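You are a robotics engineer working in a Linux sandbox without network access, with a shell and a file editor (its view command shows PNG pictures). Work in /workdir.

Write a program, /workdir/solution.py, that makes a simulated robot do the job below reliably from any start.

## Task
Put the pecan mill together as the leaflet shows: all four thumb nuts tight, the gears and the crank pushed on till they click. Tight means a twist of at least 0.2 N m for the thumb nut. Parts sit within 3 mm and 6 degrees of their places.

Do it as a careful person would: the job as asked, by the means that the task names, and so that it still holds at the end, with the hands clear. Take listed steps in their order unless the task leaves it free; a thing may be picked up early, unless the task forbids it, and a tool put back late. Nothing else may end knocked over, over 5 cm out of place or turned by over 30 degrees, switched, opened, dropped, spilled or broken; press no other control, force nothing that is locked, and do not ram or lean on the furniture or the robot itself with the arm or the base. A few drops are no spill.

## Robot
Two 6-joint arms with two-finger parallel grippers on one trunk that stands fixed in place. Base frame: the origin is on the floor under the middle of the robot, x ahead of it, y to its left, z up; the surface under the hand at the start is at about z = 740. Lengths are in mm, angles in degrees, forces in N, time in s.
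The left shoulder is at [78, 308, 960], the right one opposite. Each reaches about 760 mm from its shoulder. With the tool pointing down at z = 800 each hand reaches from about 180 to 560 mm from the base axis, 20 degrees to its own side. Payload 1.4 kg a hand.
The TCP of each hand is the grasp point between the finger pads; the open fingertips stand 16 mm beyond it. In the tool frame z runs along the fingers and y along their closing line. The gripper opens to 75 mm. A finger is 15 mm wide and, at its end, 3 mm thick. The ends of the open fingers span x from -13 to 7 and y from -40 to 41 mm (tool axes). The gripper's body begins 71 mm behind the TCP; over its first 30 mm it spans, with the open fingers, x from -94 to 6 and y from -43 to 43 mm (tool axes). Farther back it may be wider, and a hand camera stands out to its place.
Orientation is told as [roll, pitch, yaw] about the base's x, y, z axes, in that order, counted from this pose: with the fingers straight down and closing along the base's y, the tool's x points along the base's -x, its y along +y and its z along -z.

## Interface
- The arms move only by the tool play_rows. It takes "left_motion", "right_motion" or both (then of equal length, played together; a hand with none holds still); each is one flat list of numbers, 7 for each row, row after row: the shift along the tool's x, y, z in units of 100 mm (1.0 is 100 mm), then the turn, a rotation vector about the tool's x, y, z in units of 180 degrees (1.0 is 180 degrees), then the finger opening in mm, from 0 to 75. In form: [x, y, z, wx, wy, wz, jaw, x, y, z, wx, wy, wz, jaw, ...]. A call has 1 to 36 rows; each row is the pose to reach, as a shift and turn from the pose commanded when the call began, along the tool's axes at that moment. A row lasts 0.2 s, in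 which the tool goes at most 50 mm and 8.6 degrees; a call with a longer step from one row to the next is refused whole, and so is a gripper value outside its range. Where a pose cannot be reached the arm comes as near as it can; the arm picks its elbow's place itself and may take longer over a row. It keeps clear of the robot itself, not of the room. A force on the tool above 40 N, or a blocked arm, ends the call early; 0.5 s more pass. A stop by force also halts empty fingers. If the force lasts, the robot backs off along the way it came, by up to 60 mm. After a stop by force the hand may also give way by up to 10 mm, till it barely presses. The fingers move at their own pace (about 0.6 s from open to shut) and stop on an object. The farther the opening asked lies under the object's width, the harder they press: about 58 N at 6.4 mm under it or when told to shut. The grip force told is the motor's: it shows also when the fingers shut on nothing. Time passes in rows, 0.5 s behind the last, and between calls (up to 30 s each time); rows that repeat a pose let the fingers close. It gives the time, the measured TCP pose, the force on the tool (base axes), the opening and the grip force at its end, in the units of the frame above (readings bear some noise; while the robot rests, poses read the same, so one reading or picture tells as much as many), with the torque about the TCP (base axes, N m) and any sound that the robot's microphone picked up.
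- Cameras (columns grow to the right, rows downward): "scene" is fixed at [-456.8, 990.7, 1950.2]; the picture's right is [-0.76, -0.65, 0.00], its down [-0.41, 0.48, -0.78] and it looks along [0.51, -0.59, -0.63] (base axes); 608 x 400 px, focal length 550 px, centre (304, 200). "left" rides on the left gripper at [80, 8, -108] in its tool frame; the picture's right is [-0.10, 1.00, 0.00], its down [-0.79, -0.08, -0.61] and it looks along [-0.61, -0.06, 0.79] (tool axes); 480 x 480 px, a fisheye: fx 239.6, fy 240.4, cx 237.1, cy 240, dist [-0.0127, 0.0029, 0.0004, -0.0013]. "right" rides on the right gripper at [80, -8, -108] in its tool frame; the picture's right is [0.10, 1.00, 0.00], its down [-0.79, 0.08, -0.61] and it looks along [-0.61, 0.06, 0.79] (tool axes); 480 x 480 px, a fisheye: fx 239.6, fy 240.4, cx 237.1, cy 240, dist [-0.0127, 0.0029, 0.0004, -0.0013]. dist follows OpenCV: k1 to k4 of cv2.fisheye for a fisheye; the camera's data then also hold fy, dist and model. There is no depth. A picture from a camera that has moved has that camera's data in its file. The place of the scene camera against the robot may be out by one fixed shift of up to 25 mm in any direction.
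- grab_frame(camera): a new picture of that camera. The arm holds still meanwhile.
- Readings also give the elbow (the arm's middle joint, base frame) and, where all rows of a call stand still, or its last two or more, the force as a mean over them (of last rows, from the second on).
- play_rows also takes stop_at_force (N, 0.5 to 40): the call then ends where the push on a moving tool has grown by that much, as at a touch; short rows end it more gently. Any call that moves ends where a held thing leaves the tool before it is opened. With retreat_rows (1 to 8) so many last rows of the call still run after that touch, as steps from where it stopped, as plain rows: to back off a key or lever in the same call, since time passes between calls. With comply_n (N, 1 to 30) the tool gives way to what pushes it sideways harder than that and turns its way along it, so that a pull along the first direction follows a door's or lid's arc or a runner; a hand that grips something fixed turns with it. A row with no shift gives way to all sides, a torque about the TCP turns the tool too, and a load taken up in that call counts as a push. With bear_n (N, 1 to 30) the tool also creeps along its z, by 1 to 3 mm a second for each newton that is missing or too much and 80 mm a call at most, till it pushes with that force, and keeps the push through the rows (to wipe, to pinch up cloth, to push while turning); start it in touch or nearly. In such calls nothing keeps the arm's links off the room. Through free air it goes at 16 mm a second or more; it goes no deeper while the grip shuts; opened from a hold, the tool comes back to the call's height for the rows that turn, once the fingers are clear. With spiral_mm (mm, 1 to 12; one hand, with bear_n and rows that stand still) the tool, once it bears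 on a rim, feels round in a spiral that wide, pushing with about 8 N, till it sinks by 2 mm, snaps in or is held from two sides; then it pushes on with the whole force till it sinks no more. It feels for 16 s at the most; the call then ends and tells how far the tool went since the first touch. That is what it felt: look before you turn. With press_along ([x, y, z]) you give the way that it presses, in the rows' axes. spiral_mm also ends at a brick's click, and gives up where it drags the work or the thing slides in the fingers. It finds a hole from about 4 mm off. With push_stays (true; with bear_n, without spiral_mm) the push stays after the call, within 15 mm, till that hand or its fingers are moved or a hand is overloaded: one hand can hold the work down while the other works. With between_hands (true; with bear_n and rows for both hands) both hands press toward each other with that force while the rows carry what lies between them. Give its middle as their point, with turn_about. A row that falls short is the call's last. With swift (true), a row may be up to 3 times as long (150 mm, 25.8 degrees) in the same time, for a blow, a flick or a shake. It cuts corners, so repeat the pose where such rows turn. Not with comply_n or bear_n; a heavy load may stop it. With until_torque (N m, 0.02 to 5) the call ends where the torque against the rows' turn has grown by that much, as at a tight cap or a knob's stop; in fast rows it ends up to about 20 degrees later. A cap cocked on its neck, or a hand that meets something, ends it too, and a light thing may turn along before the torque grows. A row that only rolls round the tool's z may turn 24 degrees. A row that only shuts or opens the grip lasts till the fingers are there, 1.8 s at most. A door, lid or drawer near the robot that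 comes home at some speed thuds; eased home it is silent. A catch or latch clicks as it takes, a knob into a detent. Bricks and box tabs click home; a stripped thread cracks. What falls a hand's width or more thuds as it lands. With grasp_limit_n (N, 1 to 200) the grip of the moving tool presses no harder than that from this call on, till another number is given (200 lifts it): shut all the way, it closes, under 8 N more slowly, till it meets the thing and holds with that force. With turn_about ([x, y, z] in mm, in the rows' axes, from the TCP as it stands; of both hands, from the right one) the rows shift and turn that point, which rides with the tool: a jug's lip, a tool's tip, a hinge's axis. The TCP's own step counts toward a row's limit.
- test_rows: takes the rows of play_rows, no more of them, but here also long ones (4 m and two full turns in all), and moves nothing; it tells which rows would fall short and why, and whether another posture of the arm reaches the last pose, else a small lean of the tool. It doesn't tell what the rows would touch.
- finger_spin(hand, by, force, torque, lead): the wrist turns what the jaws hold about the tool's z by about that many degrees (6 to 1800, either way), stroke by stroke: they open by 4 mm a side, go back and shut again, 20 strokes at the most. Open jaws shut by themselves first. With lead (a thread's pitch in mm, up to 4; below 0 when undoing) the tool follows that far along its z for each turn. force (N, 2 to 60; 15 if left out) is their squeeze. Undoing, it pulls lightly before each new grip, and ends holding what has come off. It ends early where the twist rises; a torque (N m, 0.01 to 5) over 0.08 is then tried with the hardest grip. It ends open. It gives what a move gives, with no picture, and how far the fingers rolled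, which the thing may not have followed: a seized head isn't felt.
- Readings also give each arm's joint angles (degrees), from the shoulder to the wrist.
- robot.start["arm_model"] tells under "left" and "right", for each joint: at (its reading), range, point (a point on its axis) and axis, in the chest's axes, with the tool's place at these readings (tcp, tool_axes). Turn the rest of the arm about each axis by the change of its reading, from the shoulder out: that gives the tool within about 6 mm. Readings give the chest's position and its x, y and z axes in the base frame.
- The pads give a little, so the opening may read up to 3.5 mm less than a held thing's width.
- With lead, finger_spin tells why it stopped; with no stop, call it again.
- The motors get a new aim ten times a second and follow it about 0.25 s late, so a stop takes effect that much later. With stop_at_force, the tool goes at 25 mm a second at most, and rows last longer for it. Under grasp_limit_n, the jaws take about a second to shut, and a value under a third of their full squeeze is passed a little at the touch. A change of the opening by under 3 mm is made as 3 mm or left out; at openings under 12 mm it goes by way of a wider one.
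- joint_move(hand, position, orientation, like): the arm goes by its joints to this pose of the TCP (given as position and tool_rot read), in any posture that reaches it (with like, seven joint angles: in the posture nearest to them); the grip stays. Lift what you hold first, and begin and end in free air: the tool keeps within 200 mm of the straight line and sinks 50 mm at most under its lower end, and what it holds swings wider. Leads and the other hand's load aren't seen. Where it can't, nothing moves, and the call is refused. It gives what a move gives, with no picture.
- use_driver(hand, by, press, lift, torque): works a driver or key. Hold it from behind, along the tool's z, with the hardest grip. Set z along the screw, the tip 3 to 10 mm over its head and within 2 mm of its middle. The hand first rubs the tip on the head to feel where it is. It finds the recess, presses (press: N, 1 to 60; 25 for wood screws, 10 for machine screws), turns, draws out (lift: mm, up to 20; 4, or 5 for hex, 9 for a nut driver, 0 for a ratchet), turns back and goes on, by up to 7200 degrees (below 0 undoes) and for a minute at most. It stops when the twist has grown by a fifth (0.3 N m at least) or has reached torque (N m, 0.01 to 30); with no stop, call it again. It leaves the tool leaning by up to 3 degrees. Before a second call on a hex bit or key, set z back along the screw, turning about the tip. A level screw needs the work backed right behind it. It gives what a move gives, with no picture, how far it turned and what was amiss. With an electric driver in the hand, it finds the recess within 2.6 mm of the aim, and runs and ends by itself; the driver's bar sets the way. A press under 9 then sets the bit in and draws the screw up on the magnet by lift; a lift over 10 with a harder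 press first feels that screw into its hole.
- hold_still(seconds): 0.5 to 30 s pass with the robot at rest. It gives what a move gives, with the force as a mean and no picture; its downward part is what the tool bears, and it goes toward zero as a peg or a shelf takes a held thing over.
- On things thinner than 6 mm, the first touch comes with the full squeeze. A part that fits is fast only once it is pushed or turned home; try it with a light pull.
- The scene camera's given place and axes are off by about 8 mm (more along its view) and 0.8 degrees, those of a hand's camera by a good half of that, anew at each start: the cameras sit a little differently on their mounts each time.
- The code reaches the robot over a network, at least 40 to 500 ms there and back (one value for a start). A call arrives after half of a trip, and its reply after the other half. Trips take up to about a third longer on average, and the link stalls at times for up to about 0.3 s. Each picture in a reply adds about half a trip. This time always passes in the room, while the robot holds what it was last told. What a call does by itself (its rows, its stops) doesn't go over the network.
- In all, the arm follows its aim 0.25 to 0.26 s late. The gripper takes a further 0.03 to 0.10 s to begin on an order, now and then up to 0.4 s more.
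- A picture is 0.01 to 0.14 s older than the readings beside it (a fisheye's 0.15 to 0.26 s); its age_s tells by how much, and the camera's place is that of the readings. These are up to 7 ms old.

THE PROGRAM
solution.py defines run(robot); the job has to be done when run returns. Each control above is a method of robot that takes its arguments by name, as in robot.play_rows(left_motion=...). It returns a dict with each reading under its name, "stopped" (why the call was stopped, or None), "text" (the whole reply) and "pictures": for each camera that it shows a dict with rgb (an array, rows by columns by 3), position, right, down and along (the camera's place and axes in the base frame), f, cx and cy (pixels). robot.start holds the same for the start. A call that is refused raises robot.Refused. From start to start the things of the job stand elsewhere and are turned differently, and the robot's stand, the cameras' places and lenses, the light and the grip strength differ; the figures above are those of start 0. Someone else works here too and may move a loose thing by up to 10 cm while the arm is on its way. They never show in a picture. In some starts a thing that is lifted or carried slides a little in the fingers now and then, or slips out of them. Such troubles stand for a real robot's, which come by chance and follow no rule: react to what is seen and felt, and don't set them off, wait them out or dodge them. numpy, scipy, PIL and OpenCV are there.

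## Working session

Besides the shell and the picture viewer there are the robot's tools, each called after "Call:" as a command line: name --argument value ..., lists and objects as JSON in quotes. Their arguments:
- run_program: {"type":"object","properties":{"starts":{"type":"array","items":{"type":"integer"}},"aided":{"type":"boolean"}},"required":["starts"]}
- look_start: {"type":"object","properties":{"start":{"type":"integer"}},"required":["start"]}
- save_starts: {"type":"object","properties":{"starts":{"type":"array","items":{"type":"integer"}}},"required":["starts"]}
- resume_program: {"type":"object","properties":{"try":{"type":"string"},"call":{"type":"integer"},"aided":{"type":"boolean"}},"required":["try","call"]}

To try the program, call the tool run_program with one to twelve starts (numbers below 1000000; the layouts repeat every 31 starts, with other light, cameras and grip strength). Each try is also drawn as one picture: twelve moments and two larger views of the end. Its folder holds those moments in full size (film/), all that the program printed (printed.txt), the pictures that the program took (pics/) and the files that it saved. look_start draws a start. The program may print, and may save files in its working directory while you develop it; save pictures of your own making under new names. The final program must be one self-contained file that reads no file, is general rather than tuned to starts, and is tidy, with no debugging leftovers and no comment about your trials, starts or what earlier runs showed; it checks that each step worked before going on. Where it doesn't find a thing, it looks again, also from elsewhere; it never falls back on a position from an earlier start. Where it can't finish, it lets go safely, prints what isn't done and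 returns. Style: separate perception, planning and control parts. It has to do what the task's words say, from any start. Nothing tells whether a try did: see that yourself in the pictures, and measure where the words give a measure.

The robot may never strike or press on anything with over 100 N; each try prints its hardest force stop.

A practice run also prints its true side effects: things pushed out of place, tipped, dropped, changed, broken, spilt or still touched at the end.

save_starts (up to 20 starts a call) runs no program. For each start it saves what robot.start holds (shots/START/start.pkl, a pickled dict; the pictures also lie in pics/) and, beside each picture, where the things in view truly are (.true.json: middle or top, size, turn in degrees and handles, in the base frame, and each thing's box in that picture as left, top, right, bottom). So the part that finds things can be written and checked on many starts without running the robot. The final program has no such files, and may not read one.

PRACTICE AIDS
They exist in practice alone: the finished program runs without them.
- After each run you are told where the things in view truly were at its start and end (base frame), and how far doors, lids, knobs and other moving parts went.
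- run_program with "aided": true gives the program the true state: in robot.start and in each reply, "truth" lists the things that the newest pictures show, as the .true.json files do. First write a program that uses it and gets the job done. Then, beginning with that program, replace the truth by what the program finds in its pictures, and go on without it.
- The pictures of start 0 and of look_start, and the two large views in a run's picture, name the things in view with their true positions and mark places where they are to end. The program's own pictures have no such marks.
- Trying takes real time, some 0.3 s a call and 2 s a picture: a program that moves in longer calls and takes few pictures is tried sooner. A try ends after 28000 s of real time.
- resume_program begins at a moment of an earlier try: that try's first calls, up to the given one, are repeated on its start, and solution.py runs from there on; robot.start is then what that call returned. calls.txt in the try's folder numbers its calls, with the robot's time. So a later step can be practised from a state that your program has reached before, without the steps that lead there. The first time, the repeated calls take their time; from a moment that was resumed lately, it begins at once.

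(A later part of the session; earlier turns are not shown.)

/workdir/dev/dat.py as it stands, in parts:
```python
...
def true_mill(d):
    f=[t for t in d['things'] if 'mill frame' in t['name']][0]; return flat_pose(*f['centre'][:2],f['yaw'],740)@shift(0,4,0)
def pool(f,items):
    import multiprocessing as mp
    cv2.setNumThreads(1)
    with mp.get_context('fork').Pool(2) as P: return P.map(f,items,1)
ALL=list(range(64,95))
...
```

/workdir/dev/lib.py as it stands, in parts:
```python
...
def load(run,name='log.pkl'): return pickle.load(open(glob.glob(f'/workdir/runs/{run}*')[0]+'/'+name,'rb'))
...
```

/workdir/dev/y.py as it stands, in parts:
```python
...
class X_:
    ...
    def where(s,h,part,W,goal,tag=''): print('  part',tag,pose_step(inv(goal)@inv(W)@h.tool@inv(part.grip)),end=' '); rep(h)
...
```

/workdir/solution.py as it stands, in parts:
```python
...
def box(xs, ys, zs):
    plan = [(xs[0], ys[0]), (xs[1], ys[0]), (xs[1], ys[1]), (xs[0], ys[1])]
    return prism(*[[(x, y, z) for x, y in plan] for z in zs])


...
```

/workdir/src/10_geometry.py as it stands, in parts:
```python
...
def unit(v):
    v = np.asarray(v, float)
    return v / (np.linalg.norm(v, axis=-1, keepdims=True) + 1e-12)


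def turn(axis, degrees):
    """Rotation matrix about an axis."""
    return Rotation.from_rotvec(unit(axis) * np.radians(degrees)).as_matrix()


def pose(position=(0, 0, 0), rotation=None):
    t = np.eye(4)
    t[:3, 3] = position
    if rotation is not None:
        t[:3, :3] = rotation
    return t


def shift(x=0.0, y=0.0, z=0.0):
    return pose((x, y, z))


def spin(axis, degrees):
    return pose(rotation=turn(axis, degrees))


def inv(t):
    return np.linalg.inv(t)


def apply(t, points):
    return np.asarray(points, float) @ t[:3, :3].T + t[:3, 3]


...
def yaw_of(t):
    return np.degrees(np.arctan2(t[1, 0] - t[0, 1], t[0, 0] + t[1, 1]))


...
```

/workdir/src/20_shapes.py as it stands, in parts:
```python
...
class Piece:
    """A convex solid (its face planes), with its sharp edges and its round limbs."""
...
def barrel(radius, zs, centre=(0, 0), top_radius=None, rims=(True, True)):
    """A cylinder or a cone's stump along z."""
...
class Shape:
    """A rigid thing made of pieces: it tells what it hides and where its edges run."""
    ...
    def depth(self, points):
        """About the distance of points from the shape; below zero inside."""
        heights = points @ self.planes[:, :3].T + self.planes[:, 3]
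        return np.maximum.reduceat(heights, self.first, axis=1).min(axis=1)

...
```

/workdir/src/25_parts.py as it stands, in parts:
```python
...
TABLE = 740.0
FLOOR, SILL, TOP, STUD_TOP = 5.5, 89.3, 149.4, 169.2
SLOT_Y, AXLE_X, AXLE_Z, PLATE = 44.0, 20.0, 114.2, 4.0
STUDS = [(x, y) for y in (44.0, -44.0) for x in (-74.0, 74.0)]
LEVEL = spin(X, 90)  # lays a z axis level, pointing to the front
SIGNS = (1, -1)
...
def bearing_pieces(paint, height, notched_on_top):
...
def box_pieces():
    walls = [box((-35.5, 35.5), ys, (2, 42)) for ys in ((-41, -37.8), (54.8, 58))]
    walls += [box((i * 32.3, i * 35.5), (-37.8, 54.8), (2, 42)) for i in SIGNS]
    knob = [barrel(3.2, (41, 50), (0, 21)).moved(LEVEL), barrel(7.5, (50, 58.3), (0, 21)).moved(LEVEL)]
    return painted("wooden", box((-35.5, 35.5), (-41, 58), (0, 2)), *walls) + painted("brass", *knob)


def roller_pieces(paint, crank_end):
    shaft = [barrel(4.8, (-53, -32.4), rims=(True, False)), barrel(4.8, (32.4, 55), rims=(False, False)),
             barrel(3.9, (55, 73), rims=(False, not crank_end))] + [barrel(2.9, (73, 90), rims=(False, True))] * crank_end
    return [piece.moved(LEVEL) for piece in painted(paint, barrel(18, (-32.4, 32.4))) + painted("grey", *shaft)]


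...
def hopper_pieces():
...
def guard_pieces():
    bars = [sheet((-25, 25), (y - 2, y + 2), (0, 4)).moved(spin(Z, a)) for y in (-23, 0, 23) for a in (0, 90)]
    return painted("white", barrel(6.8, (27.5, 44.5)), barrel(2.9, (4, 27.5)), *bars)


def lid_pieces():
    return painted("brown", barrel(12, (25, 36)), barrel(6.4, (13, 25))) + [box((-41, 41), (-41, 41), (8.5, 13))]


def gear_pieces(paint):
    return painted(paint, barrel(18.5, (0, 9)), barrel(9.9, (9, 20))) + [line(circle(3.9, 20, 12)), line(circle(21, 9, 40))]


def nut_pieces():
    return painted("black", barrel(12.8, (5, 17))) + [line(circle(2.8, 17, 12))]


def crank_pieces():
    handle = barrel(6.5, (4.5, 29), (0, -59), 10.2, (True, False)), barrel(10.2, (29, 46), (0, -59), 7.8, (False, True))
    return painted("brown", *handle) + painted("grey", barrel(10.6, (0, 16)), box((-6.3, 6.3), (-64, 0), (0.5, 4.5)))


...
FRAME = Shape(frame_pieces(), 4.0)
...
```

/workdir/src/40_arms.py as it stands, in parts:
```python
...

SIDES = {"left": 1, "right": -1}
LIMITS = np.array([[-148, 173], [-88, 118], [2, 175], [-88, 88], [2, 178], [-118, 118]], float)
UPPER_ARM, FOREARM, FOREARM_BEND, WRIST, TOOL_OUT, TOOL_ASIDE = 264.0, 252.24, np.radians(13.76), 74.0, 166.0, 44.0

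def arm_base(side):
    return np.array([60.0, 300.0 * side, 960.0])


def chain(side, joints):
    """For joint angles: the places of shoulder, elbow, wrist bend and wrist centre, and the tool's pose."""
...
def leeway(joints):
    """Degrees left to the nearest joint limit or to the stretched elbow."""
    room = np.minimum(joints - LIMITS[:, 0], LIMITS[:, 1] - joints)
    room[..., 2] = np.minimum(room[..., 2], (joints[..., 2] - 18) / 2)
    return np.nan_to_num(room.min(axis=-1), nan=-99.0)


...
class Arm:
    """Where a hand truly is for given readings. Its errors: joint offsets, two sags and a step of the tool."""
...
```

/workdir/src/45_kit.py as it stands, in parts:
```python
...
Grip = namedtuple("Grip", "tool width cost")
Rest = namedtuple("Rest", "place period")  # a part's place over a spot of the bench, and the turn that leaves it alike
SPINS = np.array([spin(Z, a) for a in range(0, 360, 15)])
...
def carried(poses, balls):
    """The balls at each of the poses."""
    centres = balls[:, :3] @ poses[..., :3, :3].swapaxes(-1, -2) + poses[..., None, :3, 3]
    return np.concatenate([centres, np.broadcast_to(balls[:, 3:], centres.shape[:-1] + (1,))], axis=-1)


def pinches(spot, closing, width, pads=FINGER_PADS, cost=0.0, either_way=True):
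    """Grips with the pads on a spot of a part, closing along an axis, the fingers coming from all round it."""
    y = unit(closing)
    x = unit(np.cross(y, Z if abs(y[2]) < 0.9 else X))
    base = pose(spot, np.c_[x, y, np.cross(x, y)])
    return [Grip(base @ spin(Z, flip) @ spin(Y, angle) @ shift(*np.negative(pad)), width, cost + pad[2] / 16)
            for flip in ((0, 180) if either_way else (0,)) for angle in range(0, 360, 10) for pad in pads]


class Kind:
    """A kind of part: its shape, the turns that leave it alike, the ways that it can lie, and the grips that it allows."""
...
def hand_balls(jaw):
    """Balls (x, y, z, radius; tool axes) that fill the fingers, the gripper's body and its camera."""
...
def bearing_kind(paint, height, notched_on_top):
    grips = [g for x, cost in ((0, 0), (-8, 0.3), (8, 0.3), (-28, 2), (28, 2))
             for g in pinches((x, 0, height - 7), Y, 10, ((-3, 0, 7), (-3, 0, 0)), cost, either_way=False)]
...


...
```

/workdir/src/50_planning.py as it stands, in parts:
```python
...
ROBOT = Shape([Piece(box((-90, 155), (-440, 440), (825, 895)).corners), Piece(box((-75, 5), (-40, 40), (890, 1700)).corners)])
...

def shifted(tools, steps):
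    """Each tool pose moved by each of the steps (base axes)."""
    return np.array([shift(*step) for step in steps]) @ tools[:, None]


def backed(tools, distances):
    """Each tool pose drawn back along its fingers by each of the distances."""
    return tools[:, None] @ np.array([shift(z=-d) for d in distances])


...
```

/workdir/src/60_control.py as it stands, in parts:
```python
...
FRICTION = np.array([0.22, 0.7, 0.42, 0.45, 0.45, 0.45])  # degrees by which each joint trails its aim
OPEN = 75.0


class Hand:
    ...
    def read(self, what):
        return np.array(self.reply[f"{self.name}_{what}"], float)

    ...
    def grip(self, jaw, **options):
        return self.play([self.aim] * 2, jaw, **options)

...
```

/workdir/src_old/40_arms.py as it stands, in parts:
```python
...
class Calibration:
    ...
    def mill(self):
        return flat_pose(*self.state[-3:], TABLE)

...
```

```bash
cd /workdir; cat src/45_kit.py | sed -n 18,120p; sed -n 1,30p runs/022_start28/printed.txt | cut -c1-220; grep -il web runs/*/printed.txt; cat dev/e9.py | head -20
```

```text
    x = unit(np.cross(y, Z if abs(y[2]) < 0.9 else X))
    base = pose(spot, np.c_[x, y, np.cross(x, y)])
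    return [Grip(base @ spin(Z, flip) @ spin(Y, angle) @ shift(*np.negative(pad)), width, cost + pad[2] / 16)
            for flip in ((0, 180) if either_way else (0,)) for angle in range(0, 360, 10) for pad in pads]


class Kind:
    """A kind of part: its shape, the turns that leave it alike, the ways that it can lie, and the grips that it allows."""

    def __init__(self, name, pieces, turns, rests, grips, pass_mark, pitch=2.0, lift=0.3):
        self.name, self.shape, self.turns, self.rests = name, Shape(pieces, pitch), np.array(turns), rests
        self.pass_mark, self.lift = pass_mark, lift
        skin = Shape(pieces, 7.0).outline(1e4 * unit((1, 2, 3)))[0]
        self.balls = np.c_[skin, np.full(len(skin), 1.5)]
        self.grips = [g for g in grips if self._clears(carried(g.tool, hand_balls(g.width + 6)))]

    def _clears(self, balls):
        return np.min(self.shape.depth(balls[:, :3]) - balls[:, 3]) > 0.3


@lru_cache(maxsize=None)
def hand_balls(jaw):
    """Balls (x, y, z, radius; tool axes) that fill the fingers, the gripper's body and its camera."""
    balls = []
    sections = np.array(FINGER[::-1])
    for z in (14, 11, 7, 3, -1, -5, -10, -15, -21, -28, -36, -46, -58):
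        back, front, thick = [np.interp(z, sections[:, 0], sections[:, k]) for k in (1, 2, 3)]
        for x in np.linspace(back + thick / 2, front - thick / 2, 5):
            balls += [(x, side * (jaw + thick) / 2, z, thick / 2) for side in SIGNS]
    balls += [(x, y, -82, 13) for x in (-82, -56, -30, -5) for y in (-32, -11, 11, 32)]
    balls += [(-44, 0, z, 33) for z in (-110, -135, -166)] + [(x, 0, -110, 8) for x in (5, 20, 35, 50, 65)]
    return np.array(balls + [(80, y, -108, 19) for y in (-8, 8)])


def bearing_kind(paint, height, notched_on_top):
    grips = [g for x, cost in ((0, 0), (-8, 0.3), (8, 0.3), (-28, 2), (28, 2))
             for g in pinches((x, 0, height - 7), Y, 10, ((-3, 0, 7), (-3, 0, 0)), cost, either_way=False)]
    rests = [Rest(shift(), 180), Rest(shift(y=height / 2, z=5) @ LEVEL, 360)]
    return Kind(f"{paint} bearing", bearing_pieces(paint, height, notched_on_top), SPINS[::12], rests, grips, 0.76, lift=3.0)


def roller_kind(name, paint, crank_end):
    ends = [Grip(pose((dx, 0, 24), np.diag([-1, 1, -1])) @ spin(Z, flip), 65, 0) for flip in (0, 180) for dx in (-3, 0, 3)]
    grips = ends + pinches((0, -64, 0), X, 8, cost=2, either_way=False) + pinches((0, 0, 0), X, 36, cost=1, either_way=False)
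    return Kind(name, roller_pieces(paint, crank_end), [spin(Y, a) for a in range(0, 360, 5)], [Rest(shift(z=29), 360)],
                grips, 0.63, lift=4.0)


def hopper_grips():
    wall = pinches((0, -35.5, 48), (0, 0.984, 0.179), 3.2, ((-3, 0, 2),))
    return wall + [g._replace(tool=spin(Z, 90) @ g.tool) for g in wall]


BOX = Kind("catch box", box_pieces(), SPINS[:1], [Rest(shift(), 360)], pinches((0, -54, 21), X, 15)
           + [g for i in SIGNS for g in pinches((i * 33.9, -26, 32), X, 3.2, ((-3, 0, 3),), 1)], 0.64, 3.0)
WHITE, BLUE = bearing_kind("white", 25, True), bearing_kind("blue", 34.5, False)
BLACK_ROLLER, SILVER_ROLLER = roller_kind("black roller", "black", False), roller_kind("silver roller", "silver", True)
HOPPER = Kind("hopper", hopper_pieces(), SPINS[::12], [Rest(shift(), 180)], hopper_grips(), 0.7, 3.0)
NUT = Kind("thumb nut", nut_pieces(), SPINS, [Rest(shift(), 0)], pinches((0, 0, 11), Y, 26, ((0, 0, 7), (0, 0, 10)), either_way=False), 0.97)
BLACK_GEAR, BRASS_GEAR = [Kind(f"{paint} gear", gear_pieces(paint), SPINS, [Rest(shift(), 0)], pinches((0, 0, 16), Y, 20, ((-1, 0, 9), (0, 0, 11)), either_way=False), 0.72)
                          for paint in ("black", "brass")]
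CRANK = Kind("crank", crank_pieces(), SPINS[:1],
             [Rest(shift(y=30, z=10.6) @ spin(Y, 90 * i) @ shift(z=-20), 360) for i in SIGNS] + [Rest(shift(y=30), 360)],
             pinches((0, -59, 32), Y, 20, ((-3, 0, 6), (-3, 0, 9))), 0.76)
GUARD = Kind("finger guard", guard_pieces(), SPINS[::6], [Rest(shift(), 90)],
             [g for a in (0, 30, 60) for g in pinches((0, 0, 37), turn(Z, a) @ Y, 13.6, either_way=False)], 0.75)
LID = Kind("hopper lid", lid_pieces(), SPINS[::6], [Rest(shift(), 90)],
           [g for a in (0, 30, 60) for g in pinches((0, 0, 31), turn(Z, a) @ Y, 24, either_way=False)], 0.77)
KIT = {BLUE: 2, BRASS_GEAR: 1, BLACK_GEAR: 1, HOPPER: 1, LID: 1, BLACK_ROLLER: 1, SILVER_ROLLER: 1, CRANK: 1, GUARD: 1, NUT: 4,
       BOX: 1, WHITE: 2}  # the easiest to tell first

# A seat: the part's kind, its place in the mill's axes, and the way that it comes from, up to where it is free.
Seat = namedtuple("Seat", "kind place lead")
BOX_SEAT = Seat(BOX, shift(0, -23, FLOOR), -95 * Y)
WHITE_SEATS = [Seat(WHITE, shift(0, y, SILL), 68 * Z) for y in (SLOT_Y, -SLOT_Y)]
ROLLER_SEATS = [Seat(BLACK_ROLLER, shift(-AXLE_X, 0, AXLE_Z), 45 * Z), Seat(SILVER_ROLLER, shift(AXLE_X, 0, AXLE_Z), 45 * Z)]
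BLUE_SEATS = [Seat(BLUE, shift(0, y, AXLE_Z), 43 * Z) for y in (SLOT_Y, -SLOT_Y)]
HOPPER_SEAT = Seat(HOPPER, shift(z=TOP), 28 * Z)
NUT_SEATS = [Seat(NUT, shift(x, y, TOP + PLATE), 24 * Z) for x, y in STUDS]
GEAR_SEATS = [Seat(BLACK_GEAR, shift(-AXLE_X, -55, AXLE_Z) @ LEVEL, -26 * Y),
              Seat(BRASS_GEAR, shift(AXLE_X, -55, AXLE_Z) @ LEVEL, -43 * Y)]
CRANK_SEAT = Seat(CRANK, shift(AXLE_X, -75, AXLE_Z) @ LEVEL, -24 * Y)
GUARD_SEAT = Seat(GUARD, shift(z=TOP + PLATE), 65 * Z)
LID_SEAT = Seat(LID, shift(z=TOP + 51), 20 * Z)
   start 611.6 [([416.0, 78.0, 909.0], 151.0, [901.0, 918.0])]
   (1.5, 9, 1, 12) 616.4 [([416.0, 78.0, 909.0], 146.0, [901.0, 918.0])]
   (1.5, 9, 1, 12) 620.0 [([416.0, 78.0, 909.0], 138.0, [901.0, 918.0])]
   (3, 9, 1, 12) 623.5 [([416.0, 78.0, 909.0], 133.0, [901.0, 918.0])]
   (3, 9, 1, 12) 627.0 [([416.0, 78.0, 909.0], 129.0, [901.0, 918.0])]
   (3, 13, 1, 12) 630.5 [([416.0, 78.0, 909.0], 117.0, [901.0, 918.0])]
   (3, 13, 1, 12) 634.1 [([416.0, 78.0, 909.0], 103.0, [901.0, 918.0])]
   (3, 12, 1, 8) 636.8 [([416.0, 78.0, 909.0], 88.0, [901.0, 918.0])]
   (3, 12, 2, 8) 641.1 [([416.0, 78.0, 909.0], 67.0, [901.0, 918.0])]
   (2, 12, 2, 8) 645.6 [([416.0, 78.0, 909.0], 41.0, [901.0, 918.0])]
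   (4, 12, 2, 8) 650.0 [([416.0, 78.0, 909.0], 29.0, [901.0, 918.0])]
   (3, 12, 2, 6) 653.5 [([416.0, 78.0, 909.0], 20.0, [901.0, 918.0])]
def run(robot):
    x=restore(robot,'019')
    p=x.get('thumb nut',1); seat=NUT_SEATS[2]
    h,g,goal=x.plan(p,seat,ok=lambda g:g.tool[2,2]<-.999); x.go(x.R,x.R.park); x.pick(h,p,g)
    W=x.cal.mill; A=np.arange(-180,180,5.); ok=np.isfinite(strain(h.arm,np.array([W@goal@spin(Z,a)@p.grip for a in A])[:,None],34,x.obs(p))); print(A[ok])
    a0=A[ok].max()-10; a1=max(A[ok].min()+10,a0-120); goal=goal@spin(Z,a0); a1-=a0; a0=0; hover=shift(*seat.lead)@goal
    x.go(h,x.cal.mill@shift(z=10)@hover@p.grip,held=p); W=x.servo(h,p,hover); x.where(h,p,W,goal,'hover')
    def nut(): 
        t=[t for t in truth(robot,'nut') if t['centre'][2]>800]; print('     nut',[(t['centre'],t['yaw'],t['tilt'],t['foot_top_z']) for t in t])
    for z in (18,15,12,9,6):
        h.glide(W@shift(z=z)@goal@p.grip,pace=2); x.where(h,p,W,goal,z)
    nut(); dz=lambda:(h.tool@inv(p.grip))[2,3]-(W@goal)[2,3]
    x.seek(h,p,W@shift(z=dz())@goal,Z,1.5,4,tw=0); x.where(h,p,W,goal,'seek'); note(h.look(),[],'on'); nut(); z=dz(); pickle.dump((W,goal,z,a1),open('nut.pkl','wb')); save(x)
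    for k in range(8):
        P=W@shift(z=z)@goal
        x.stroke(h,p,P,a0,a1,26); x.where(h,p,W,goal,'turned'); nut(); z=dz()
        h.grip(35); P=W@shift(z=z)@goal; x.stroke(h,p,P,a1,a0,35,0); x.where(h,p,W,goal,'back'); h.grip(0); x.where(h,p,W,goal,'shut')
```

```bash
cd /workdir; python3 - <<'E'
s=open('src/45_kit.py').read()
a=s.index('def bearing_kind')
s=s[:a]+'''def bearing_kind(paint, height, notched_on_top):
    grips = [g for x, cost in ((0, 0), (-8, 0.3), (8, 0.3), (-28, 2), (28, 2))
             for g in pinches((x, 0, height - 7), Y, 10, ((-3, 0, 8),), cost)]
    rests = [Rest(shift(), 180), Rest(shift(y=height / 2, z=5) @ LEVEL, 360)]
    return Kind(f"{paint} bearing", bearing_pieces(paint, height, notched_on_top), SPINS[::12], rests, grips, 0.76, 0.2, lift=3)


def roller_kind(name, paint, crank_end):
    ends = [Grip(pose((dx, 0, 24), np.diag([-1, 1, -1])) @ spin(Z, flip), 65, 0) for flip in (0, 180) for dx in (-3, 0, 3)]
    return Kind(name, roller_pieces(paint, crank_end), [spin(Y, a) for a in range(0, 360, 6)], [Rest(shift(z=29), 360)],
                ends + pinches((0, 0, 0), X, 36, ((-3, 0, 2),), 1), 0.63, 3.0, lift=4)


def hopper_kind():
    wall = pinches((0, -35.5, 48), (0, 0.984, 0.179), 3.2, ((-3, 0, 2),), either_way=True)
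    grips = wall + [g._replace(tool=spin(Z, 90) @ g.tool) for g in wall]
    return Kind("hopper", hopper_pieces(), SPINS[::12], [Rest(shift(), 180)], grips, 0.7, 3.4, pitch=3)


def box_kind():
    grips = [g for i in SIGNS for g in pinches((i * 33.9, -22, 32), X, 3.2, ((-3, 0, 3),), either_way=True)]
    grips += [g for i in SIGNS for g in pinches((i * 19, -39.4, 32), Y, 3.2, ((-3, 0, 3),), 0.5, either_way=True)]
    grips += pinches((0, -54, 21), X, 15, cost=1, either_way=True)
    return Kind("catch box", box_pieces(), SPINS[:1], [Rest(shift(), 360)], grips, 0.64, 0.8, pitch=3)


def gear_kind(paint, weight):
    grips = pinches((0, 0, 16), Y, 20, ((-1, 0, 9), (0, 0, 11)))
    return Kind(f"{paint} gear", gear_pieces(paint), SPINS, [Rest(shift(), 0)], grips, 0.72, weight)


def crank_kind():
    rests = [Rest(shift(y=30, z=10.6) @ spin(Y, 90 * i) @ shift(z=-20), 360) for i in SIGNS] + [Rest(shift(y=30), 360)]
    grips = pinches((0, -59, 32), Y, 20, ((-3, 0, 6), (-3, 0, 9)), either_way=True)
    return Kind("crank", crank_pieces(), SPINS[:1], rests, grips, 0.76, 0.8)


def knobbed_kind(name, pieces, height, width):
    grips = [g for a in (0, 30, 60) for g in pinches((0, 0, height), turn(Z, a) @ Y, width)]
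    return Kind(name, pieces, SPINS[::6], [Rest(shift(), 90)], grips, 0.76, 0.3)


BOX, HOPPER, CRANK = box_kind(), hopper_kind(), crank_kind()
WHITE, BLUE = bearing_kind("white", 25, True), bearing_kind("blue", 34.5, False)
BLACK_ROLLER, SILVER_ROLLER = roller_kind("black roller", "black", False), roller_kind("silver roller", "silver", True)
BLACK_GEAR, BRASS_GEAR = gear_kind("black", 0.3), gear_kind("brass", 1.0)
GUARD, LID = knobbed_kind("finger guard", guard_pieces(), 37, 13.6), knobbed_kind("hopper lid", lid_pieces(), 31, 24)
NUT = Kind("thumb nut", nut_pieces(), SPINS, [Rest(shift(), 0)], pinches((0, 0, 11), Y, 26, ((0, 0, 7), (0, 0, 10))), 0.97, 0.1)
KIT = {BLUE: 2, BRASS_GEAR: 1, BLACK_GEAR: 1, HOPPER: 1, LID: 1, BLACK_ROLLER: 1, SILVER_ROLLER: 1, CRANK: 1, GUARD: 1, NUT: 4,
       BOX: 1, WHITE: 2}  # those that are easiest to tell come first

# A seat: the part's kind, its place in the mill's axes, the way that it comes from (up to where it is free),
# and how far short of its place the hand lets it go.
Seat = namedtuple("Seat", "kind place lead short")
BOX_SEAT = Seat(BOX, shift(0, -23, FLOOR), -95 * Y, 48)
WHITE_SEATS = [Seat(WHITE, shift(0, y, SILL), 68 * Z, 0) for y in (SLOT_Y, -SLOT_Y)]
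ROLLER_SEATS = [Seat(kind, shift(x, 0, AXLE_Z), 45 * Z, 0) for kind, x in ((BLACK_ROLLER, -AXLE_X), (SILVER_ROLLER, AXLE_X))]
BLUE_SEATS = [Seat(BLUE, shift(0, y, AXLE_Z), 43 * Z, 0) for y in (SLOT_Y, -SLOT_Y)]
HOPPER_SEAT = Seat(HOPPER, shift(z=TOP), 28 * Z, 0)
NUT_SEATS = [Seat(NUT, shift(x, y, TOP + PLATE + 1), 24 * Z, 7) for x, y in STUDS]
GEAR_SEATS = [Seat(BLACK_GEAR, shift(-AXLE_X, -55, AXLE_Z) @ LEVEL, -26 * Y, 0),
              Seat(BRASS_GEAR, shift(AXLE_X, -55, AXLE_Z) @ LEVEL, -43 * Y, 0)]
CRANK_SEAT = Seat(CRANK, shift(AXLE_X, -75, AXLE_Z) @ LEVEL, -24 * Y, 0)
GUARD_SEAT = Seat(GUARD, shift(z=155), 63 * Z, 0)
LID_SEAT = Seat(LID, shift(z=202), 20 * Z, 0)
LEAFLET = [BOX_SEAT, *WHITE_SEATS, *ROLLER_SEATS, *BLUE_SEATS, HOPPER_SEAT, *NUT_SEATS, *GEAR_SEATS, CRANK_SEAT, GUARD_SEAT, LID_SEAT]
'''
s=s.replace("cost=0.0, either_way=True):","cost=0.0, either_way=False):").replace("grips, pass_mark, pitch=2.0, lift=0.3):","grips, pass_mark, weight, pitch=2.0, lift=0.3):").replace("self.pass_mark, self.lift = pass_mark, lift","self.pass_mark, self.weight, self.lift = pass_mark, weight, lift")
s=s.replace('''    balls += [(x, y, -82, 13) for x in (-82, -56, -30, -5) for y in (-32, -11, 11, 32)]
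    balls += [(-44, 0, z, 33) for z in (-110, -135, -166)] + [(x, 0, -110, 8) for x in (5, 20, 35, 50, 65)]
    return np.array(balls + [(80, y, -108, 19) for y in (-8, 8)])''','''    balls += [(x, y, -82, 17) for x in (-82, -56, -30, -5) for y in (-32, -11, 11, 32)]
    balls += [(-44, 0, z, 38) for z in (-110, -135, -166)] + [(x, 0, -110, 13) for x in (5, 20, 35, 50, 65)]
    return np.array(balls + [(80, y, -108, 24) for y in (-8, 8)])''')
open('src/45_kit.py','w').write(s)
s=open('src/50_planning.py').read()
a=s.index('ROBOT = '); b=s.index('def shifted')
s=s[:a]+'''ROBOT = Shape([Piece(p.corners) for p in [box((-90, 155), (-440, 440), (825, 895)), box((-80, 70), (-75, 75), (890, 1700))]
               + [barrel(68, (890, 1030), arm_base(side)[:2]) for side in SIGNS]])


def arm_balls(side, joints):
    """Balls along the forearm and the wrist."""
    shares = np.array([[0, 1, 0, 0], [0, 0.75, 0.25, 0], [0, 0.5, 0.5, 0], [0, 0.25, 0.75, 0], [0, 0, 1, 0], [0, 0, 0.5, 0.5]])
    centres = shares @ chain(side, joints)[0]
    return np.concatenate([centres, np.full(centres.shape[:-1] + (1,), 52.0)], axis=-1)


def clearance(balls, obstacles, enough=30.0, floor=TABLE):
    """For each set of balls its least distance from the bench top and the obstacles (shapes with their places)."""
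    least = np.minimum(enough, (balls[..., 2] - balls[..., 3]).min(axis=-1) - floor)
    low, high = (balls[..., :3] - balls[..., 3:]).min(axis=1) - enough, (balls[..., :3] + balls[..., 3:]).max(axis=1) + enough
    for shape, place in obstacles:
        corners = apply(place, shape.corners)
        sets = np.flatnonzero((least > -3) & np.all((low < corners.max(0)) & (high > corners.min(0)), axis=1))
        if len(sets):
            local, radii = apply(inv(place), balls[sets, :, :3]), balls[sets, :, 3]
            room = np.maximum(shape.corners.min(0) - local, local - shape.corners.max(0)).max(axis=-1) - radii
            near = room < least[sets, None]
            room[near] = np.maximum(room[near], shape.depth(local[near]) - radii[near])
            least[sets] = np.minimum(least[sets], room.min(axis=-1))
    return least


def strain(arm, ways, jaw, obstacles, least=1.0):
    """How awkward each way (a row of tool poses) is for an arm: infinite where it cannot be gone."""
    joints = arm.joints(ways)
    room = leeway(joints).min(axis=-1) - np.where(np.ptp(joints, axis=-2).max(axis=-1) > 70, 99, 0)
    free = np.where(room > 2, 30.0, -99.0)
    for k in range(ways.shape[1]):
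        left = np.flatnonzero(free > least)
        for some in np.array_split(left, len(left) // 200 + 1) if len(left) else ():
            balls = np.concatenate([carried(ways[some, k], hand_balls(jaw)), arm_balls(arm.side, joints[some, k])], axis=1)
            free[some] = np.minimum(free[some], clearance(balls, obstacles))
    return np.where(free > least, 8 / np.maximum(room, 1) + 4 / np.maximum(free - least + 1.5, 1), np.inf)


'''+s[b:]
s+='''

def grip_strains(arm, kind, places, ways, slack, obstacles, wanted=None):
    """For each grip of a kind of part and each of its places, the strain of the ways that go with the grip."""
    strains = np.full((len(kind.grips), len(places)), np.inf)
    tools, widths, _ = map(np.array, zip(*kind.grips))
    for width in set(widths):
        some = np.flatnonzero((widths == width) & (True if wanted is None else wanted))
        poses = (places @ tools[some, None]).reshape(-1, 4, 4)
        found = np.full(len(poses), np.inf)
        reached = np.flatnonzero(leeway(arm.joints(poses)) > 2) if len(some) else []
        if len(reached):
            found[reached] = strain(arm, ways(poses[reached]), min(OPEN, width + slack), obstacles)
        strains[some] = found.reshape(len(some), len(places))
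    return strains


def pick_ways(tools):
    return np.concatenate([backed(tools, (0, 15, 35, 55)), shifted(tools, [40 * Z])], axis=1)


def seat_places(seat):
    """Where a part may be let go for a seat, in the mill's axes."""
    return shift(*seat.short * unit(seat.lead)) @ seat.place @ (SPINS if seat.kind is CRANK else seat.kind.turns)


def seat_strains(arm, seat, mill, obstacles, wanted=None):
    lead = mill[:3, :3] @ (seat.lead + (12 - seat.short) * unit(seat.lead))

    def ways(tools):
        return np.concatenate([shifted(tools, [lead * share for share in (0, 0.12, 0.25, 0.5, 1)]), backed(tools, (20, 50))], axis=1)

    return grip_strains(arm, seat.kind, mill @ seat_places(seat), ways, 5, obstacles, wanted)
'''
open('src/50_planning.py','w').write(s)
s=open('src/60_control.py').read(); s=s.replace("OPEN = 75.0\n",""); open('src/60_control.py','w').write(s)
s=open('src/40_arms.py').read(); s=s.replace('SIDES = {"left": 1, "right": -1}\n','SIDES = {"left": 1, "right": -1}\nOPEN = 75.0\n'); open('src/40_arms.py','w').write(s)
E
cat > /tmp/a.py <<'E'
exec(open('/workdir/dev/dat.py').read())
print({k.name:len(k.grips) for k in KIT})
arms=[Arm(s,np.eye(4)) for s in SIGNS]
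def feas(W):
    obs=[(ROBOT,np.eye(4)),(FRAME,W)]; r=[]
    for seat in LEAFLET:
        r.append([seat_strains(a,seat,W,obs).min() for a in arms]); obs.append((seat.kind.shape,W@seat.place))
    return np.array(r)
def f(n):
    d=pickle.load(open(f'/workdir/data/{n}.pkl','rb')); W=true_mill(d); t=time.process_time(); r=feas(W)
    return f'{n} {W[0,3]:4.0f} {W[1,3]:4.0f} {yaw_of(W):4.0f}  '+' '.join(('-' if not np.isfinite(x.min()) else 'B' if np.isfinite(x.max()) else 'LR'[x.argmin()])+(f'{min(x.min(),9):.0f}' if np.isfinite(x.min()) else '-') for x in r)+f' {time.process_time()-t:.0f}s'
print(' '*19+' '.join(s.kind.name[:2] for s in LEAFLET)); print('\n'.join(sorted(pool(f,ALL),key=lambda s:(round(float(s.split()[3])/90)%4,float(s.split()[1])))))
E
time python3 /tmp/a.py
```

```text
{'blue bearing': 177, 'brass gear': 12, 'black gear': 12, 'hopper': 28, 'hopper lid': 94, 'black roller': 37, 'silver roller': 36, 'crank': 104, 'finger guard': 130, 'thumb nut': 72, 'catch box': 80, 'white bearing': 179}
                   ca wh wh bl si bl bl ho th th th th bl br cr fi ho
83  320  104    2  B0 B1 B1 B1 B1 B1 B1 B0 B1 B1 B1 B1 B1 B1 B0 B1 B0 3s
76  389  -98    0  R0 B1 R1 R1 B1 B1 B1 B0 B0 B1 B1 B1 R1 R1 R0 B1 B0 3s
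64  402   49  -29  B0 L1 B1 L1 B1 L1 B1 B0 B0 B1 B0 B1 B1 B1 B0 B1 B0 4s
84  481  152    5  B1 L1 L1 L1 L1 L1 B1 B0 B0 L1 B0 B1 B1 B1 B0 L1 B0 3s
72  514  174   11  B1 L1 L1 L2 L1 L1 B1 B0 B0 L1 B0 B1 B1 B1 B0 L1 B0 3s
71  534   14   -1  R1 L1 R1 -- B1 B1 B1 B0 B0 L1 B0 R1 B1 R1 B0 B1 B0 3s
86  572   89   -7  B1 L1 L3 -- L1 L1 B1 B0 B0 L1 B0 B1 B1 B1 B0 L1 B0 3s
78  522   60  100  -- L1 -- L1 -- B1 L1 B0 B1 B0 B1 L0 -- -- L1 B1 B0 2s
94  611   24   90  -- -- -- -- -- B3 -- B0 B1 B0 R1 L1 -- -- -- L4 B0 2s
69  440   81 -179  L0 B1 L1 B1 L1 B1 B1 B0 B1 B0 L1 B0 L1 L1 B0 B1 B0 5s
67  512  150  161  L1 L1 L1 L1 L2 L1 L1 B0 B1 B0 L2 B0 L1 L1 L0 L1 B0 3s
74  522  161 -161  L0 L1 L1 L1 L2 B1 B1 B0 R1 B0 L1 B0 L1 L1 B0 L1 B0 3s
66  531  -10  175  L1 R1 L1 B1 -- B1 B1 B0 R1 B0 L1 B0 L1 B1 B0 B1 B0 4s
88  655   98  177  L1 -- -- L1 -- L1 L1 L1 R2 B0 L1 B0 L1 L1 L0 L4 B0 2s
68  667   24  178  L1 -- -- -- -- R2 L2 L3 R2 B0 L2 B0 L1 L1 L0 -- B1 3s
79  424  161  -93  B1 L1 L1 B1 L1 B1 B1 B0 L0 B0 B1 B0 R2 R1 B0 B1 B0 3s
82  424   42  -83  B1 L1 B1 B1 L1 B1 B1 B0 B0 B0 B0 B0 L4 L3 B0 B1 B0 3s
87  437   33  -75  B1 L1 B1 B1 L1 B1 B1 B0 B0 B0 B0 B0 B1 B1 B0 B1 B0 4s
80  442  116  -88  B1 L1 B1 B1 L1 B1 B1 B0 L0 B0 B0 B0 B1 R2 B0 B1 B0 3s
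85  451   -1  -99  B1 R1 B1 R1 B1 B1 B1 B0 B0 B0 B0 B0 B1 B1 B0 B1 B0 4s
89  452   64  -91  B1 L1 B1 B1 L1 B1 B1 B0 L0 B0 B0 B0 B1 B1 B0 B1 B0 4s
90  458    3  -91  B1 R4 B1 B1 L1 B1 B1 B0 B0 B0 B0 B0 B1 B1 B0 B1 B0 4s
65  459   20  -90  B1 L2 B1 B1 L1 B1 B1 B0 B0 B0 B0 B0 B1 B1 B0 B1 B0 4s
91  469  106  -93  B1 L2 B1 B1 L1 B1 B1 B0 L0 B0 B0 B0 B1 B1 B0 B1 B0 4s
75  507  101  -92  B0 -- L1 R2 L1 B2 B1 B0 L0 B0 B0 B0 B1 B1 B0 L1 B0 3s
93  522   -6  -93  B0 -- B1 R1 L2 R2 B1 B0 L0 B0 B0 B0 B1 B1 B0 B1 B0 3s
73  530  -17  -75  B0 -- B1 -- L1 L1 B1 B0 B0 R1 B0 B1 B1 B1 B0 B1 B0 3s
81  543  117  -92  B0 -- L1 -- L1 -- B1 B0 L1 B0 B1 B0 B1 B1 B0 L1 B0 3s
92  543   86  -76  B0 -- L1 -- L1 L1 B1 B0 L0 B1 B0 B1 B1 B1 B0 B1 B0 3s
77  575   47  -88  B0 -- -- -- -- -- B1 B0 L0 R1 B1 B0 B1 B1 B0 L2 B0 2s
70  644  111  -81  B0 -- -- -- -- -- L2 L0 L1 R1 B0 B1 B1 B1 B0 L4 B0 3s
real	0m51.809s
user	1m41.435s
sys	0m0.844s
```

```bash
cd /workdir; ls; ls src dev; wc -l src/*; cat mk.sh
```

```text
__pycache__
data
dev
loc.py
mk.sh
mont.py
pics
runs
shots
solution.py
src
src_old
start0
tab.py
tab2.py
v
dev:
base.py
cam.py
d1.py
dat.py
e1.py
e10.py
e11.py
e12.py
e13.py
e2.py
e3.py
e4.py
e5.py
e6.py
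e7.py
e8.py
e9.py
f1.py
f2.pkl
f2.py
inv.py
k1.py
k2.pkl
k2.py
k3.py
lib.py
m1.pkl
m1.py
m2.pkl
m2.py
m3.py
off.py
showp.py
t1.py
t2.py
t3.py
t4.py
t5.py
t6.py
t7.py
t8.py
x.py
y.py

src:
00_head.py
10_geometry.py
20_shapes.py
25_parts.py
30_vision.py
40_arms.py
42_bench.py
43_finder.py
45_kit.py
50_planning.py
60_control.py
    9 src/00_head.py
   88 src/10_geometry.py
  117 src/20_shapes.py
  107 src/25_parts.py
  226 src/30_vision.py
  193 src/40_arms.py
   71 src/42_bench.py
  206 src/43_finder.py
  117 src/45_kit.py
  135 src/50_planning.py
  117 src/60_control.py
 1386 total
#!/bin/bash
# usage: mk.sh [dev files...]  -> solution.py
cd /workdir; (for f in src/*.py; do cat $f; echo; echo; done; for f in "$@"; do cat dev/$f.py; echo; done) | python3 -c "import sys;print(sys.stdin.read().rstrip())" > solution.py; python3 -m py_compile solution.py
```

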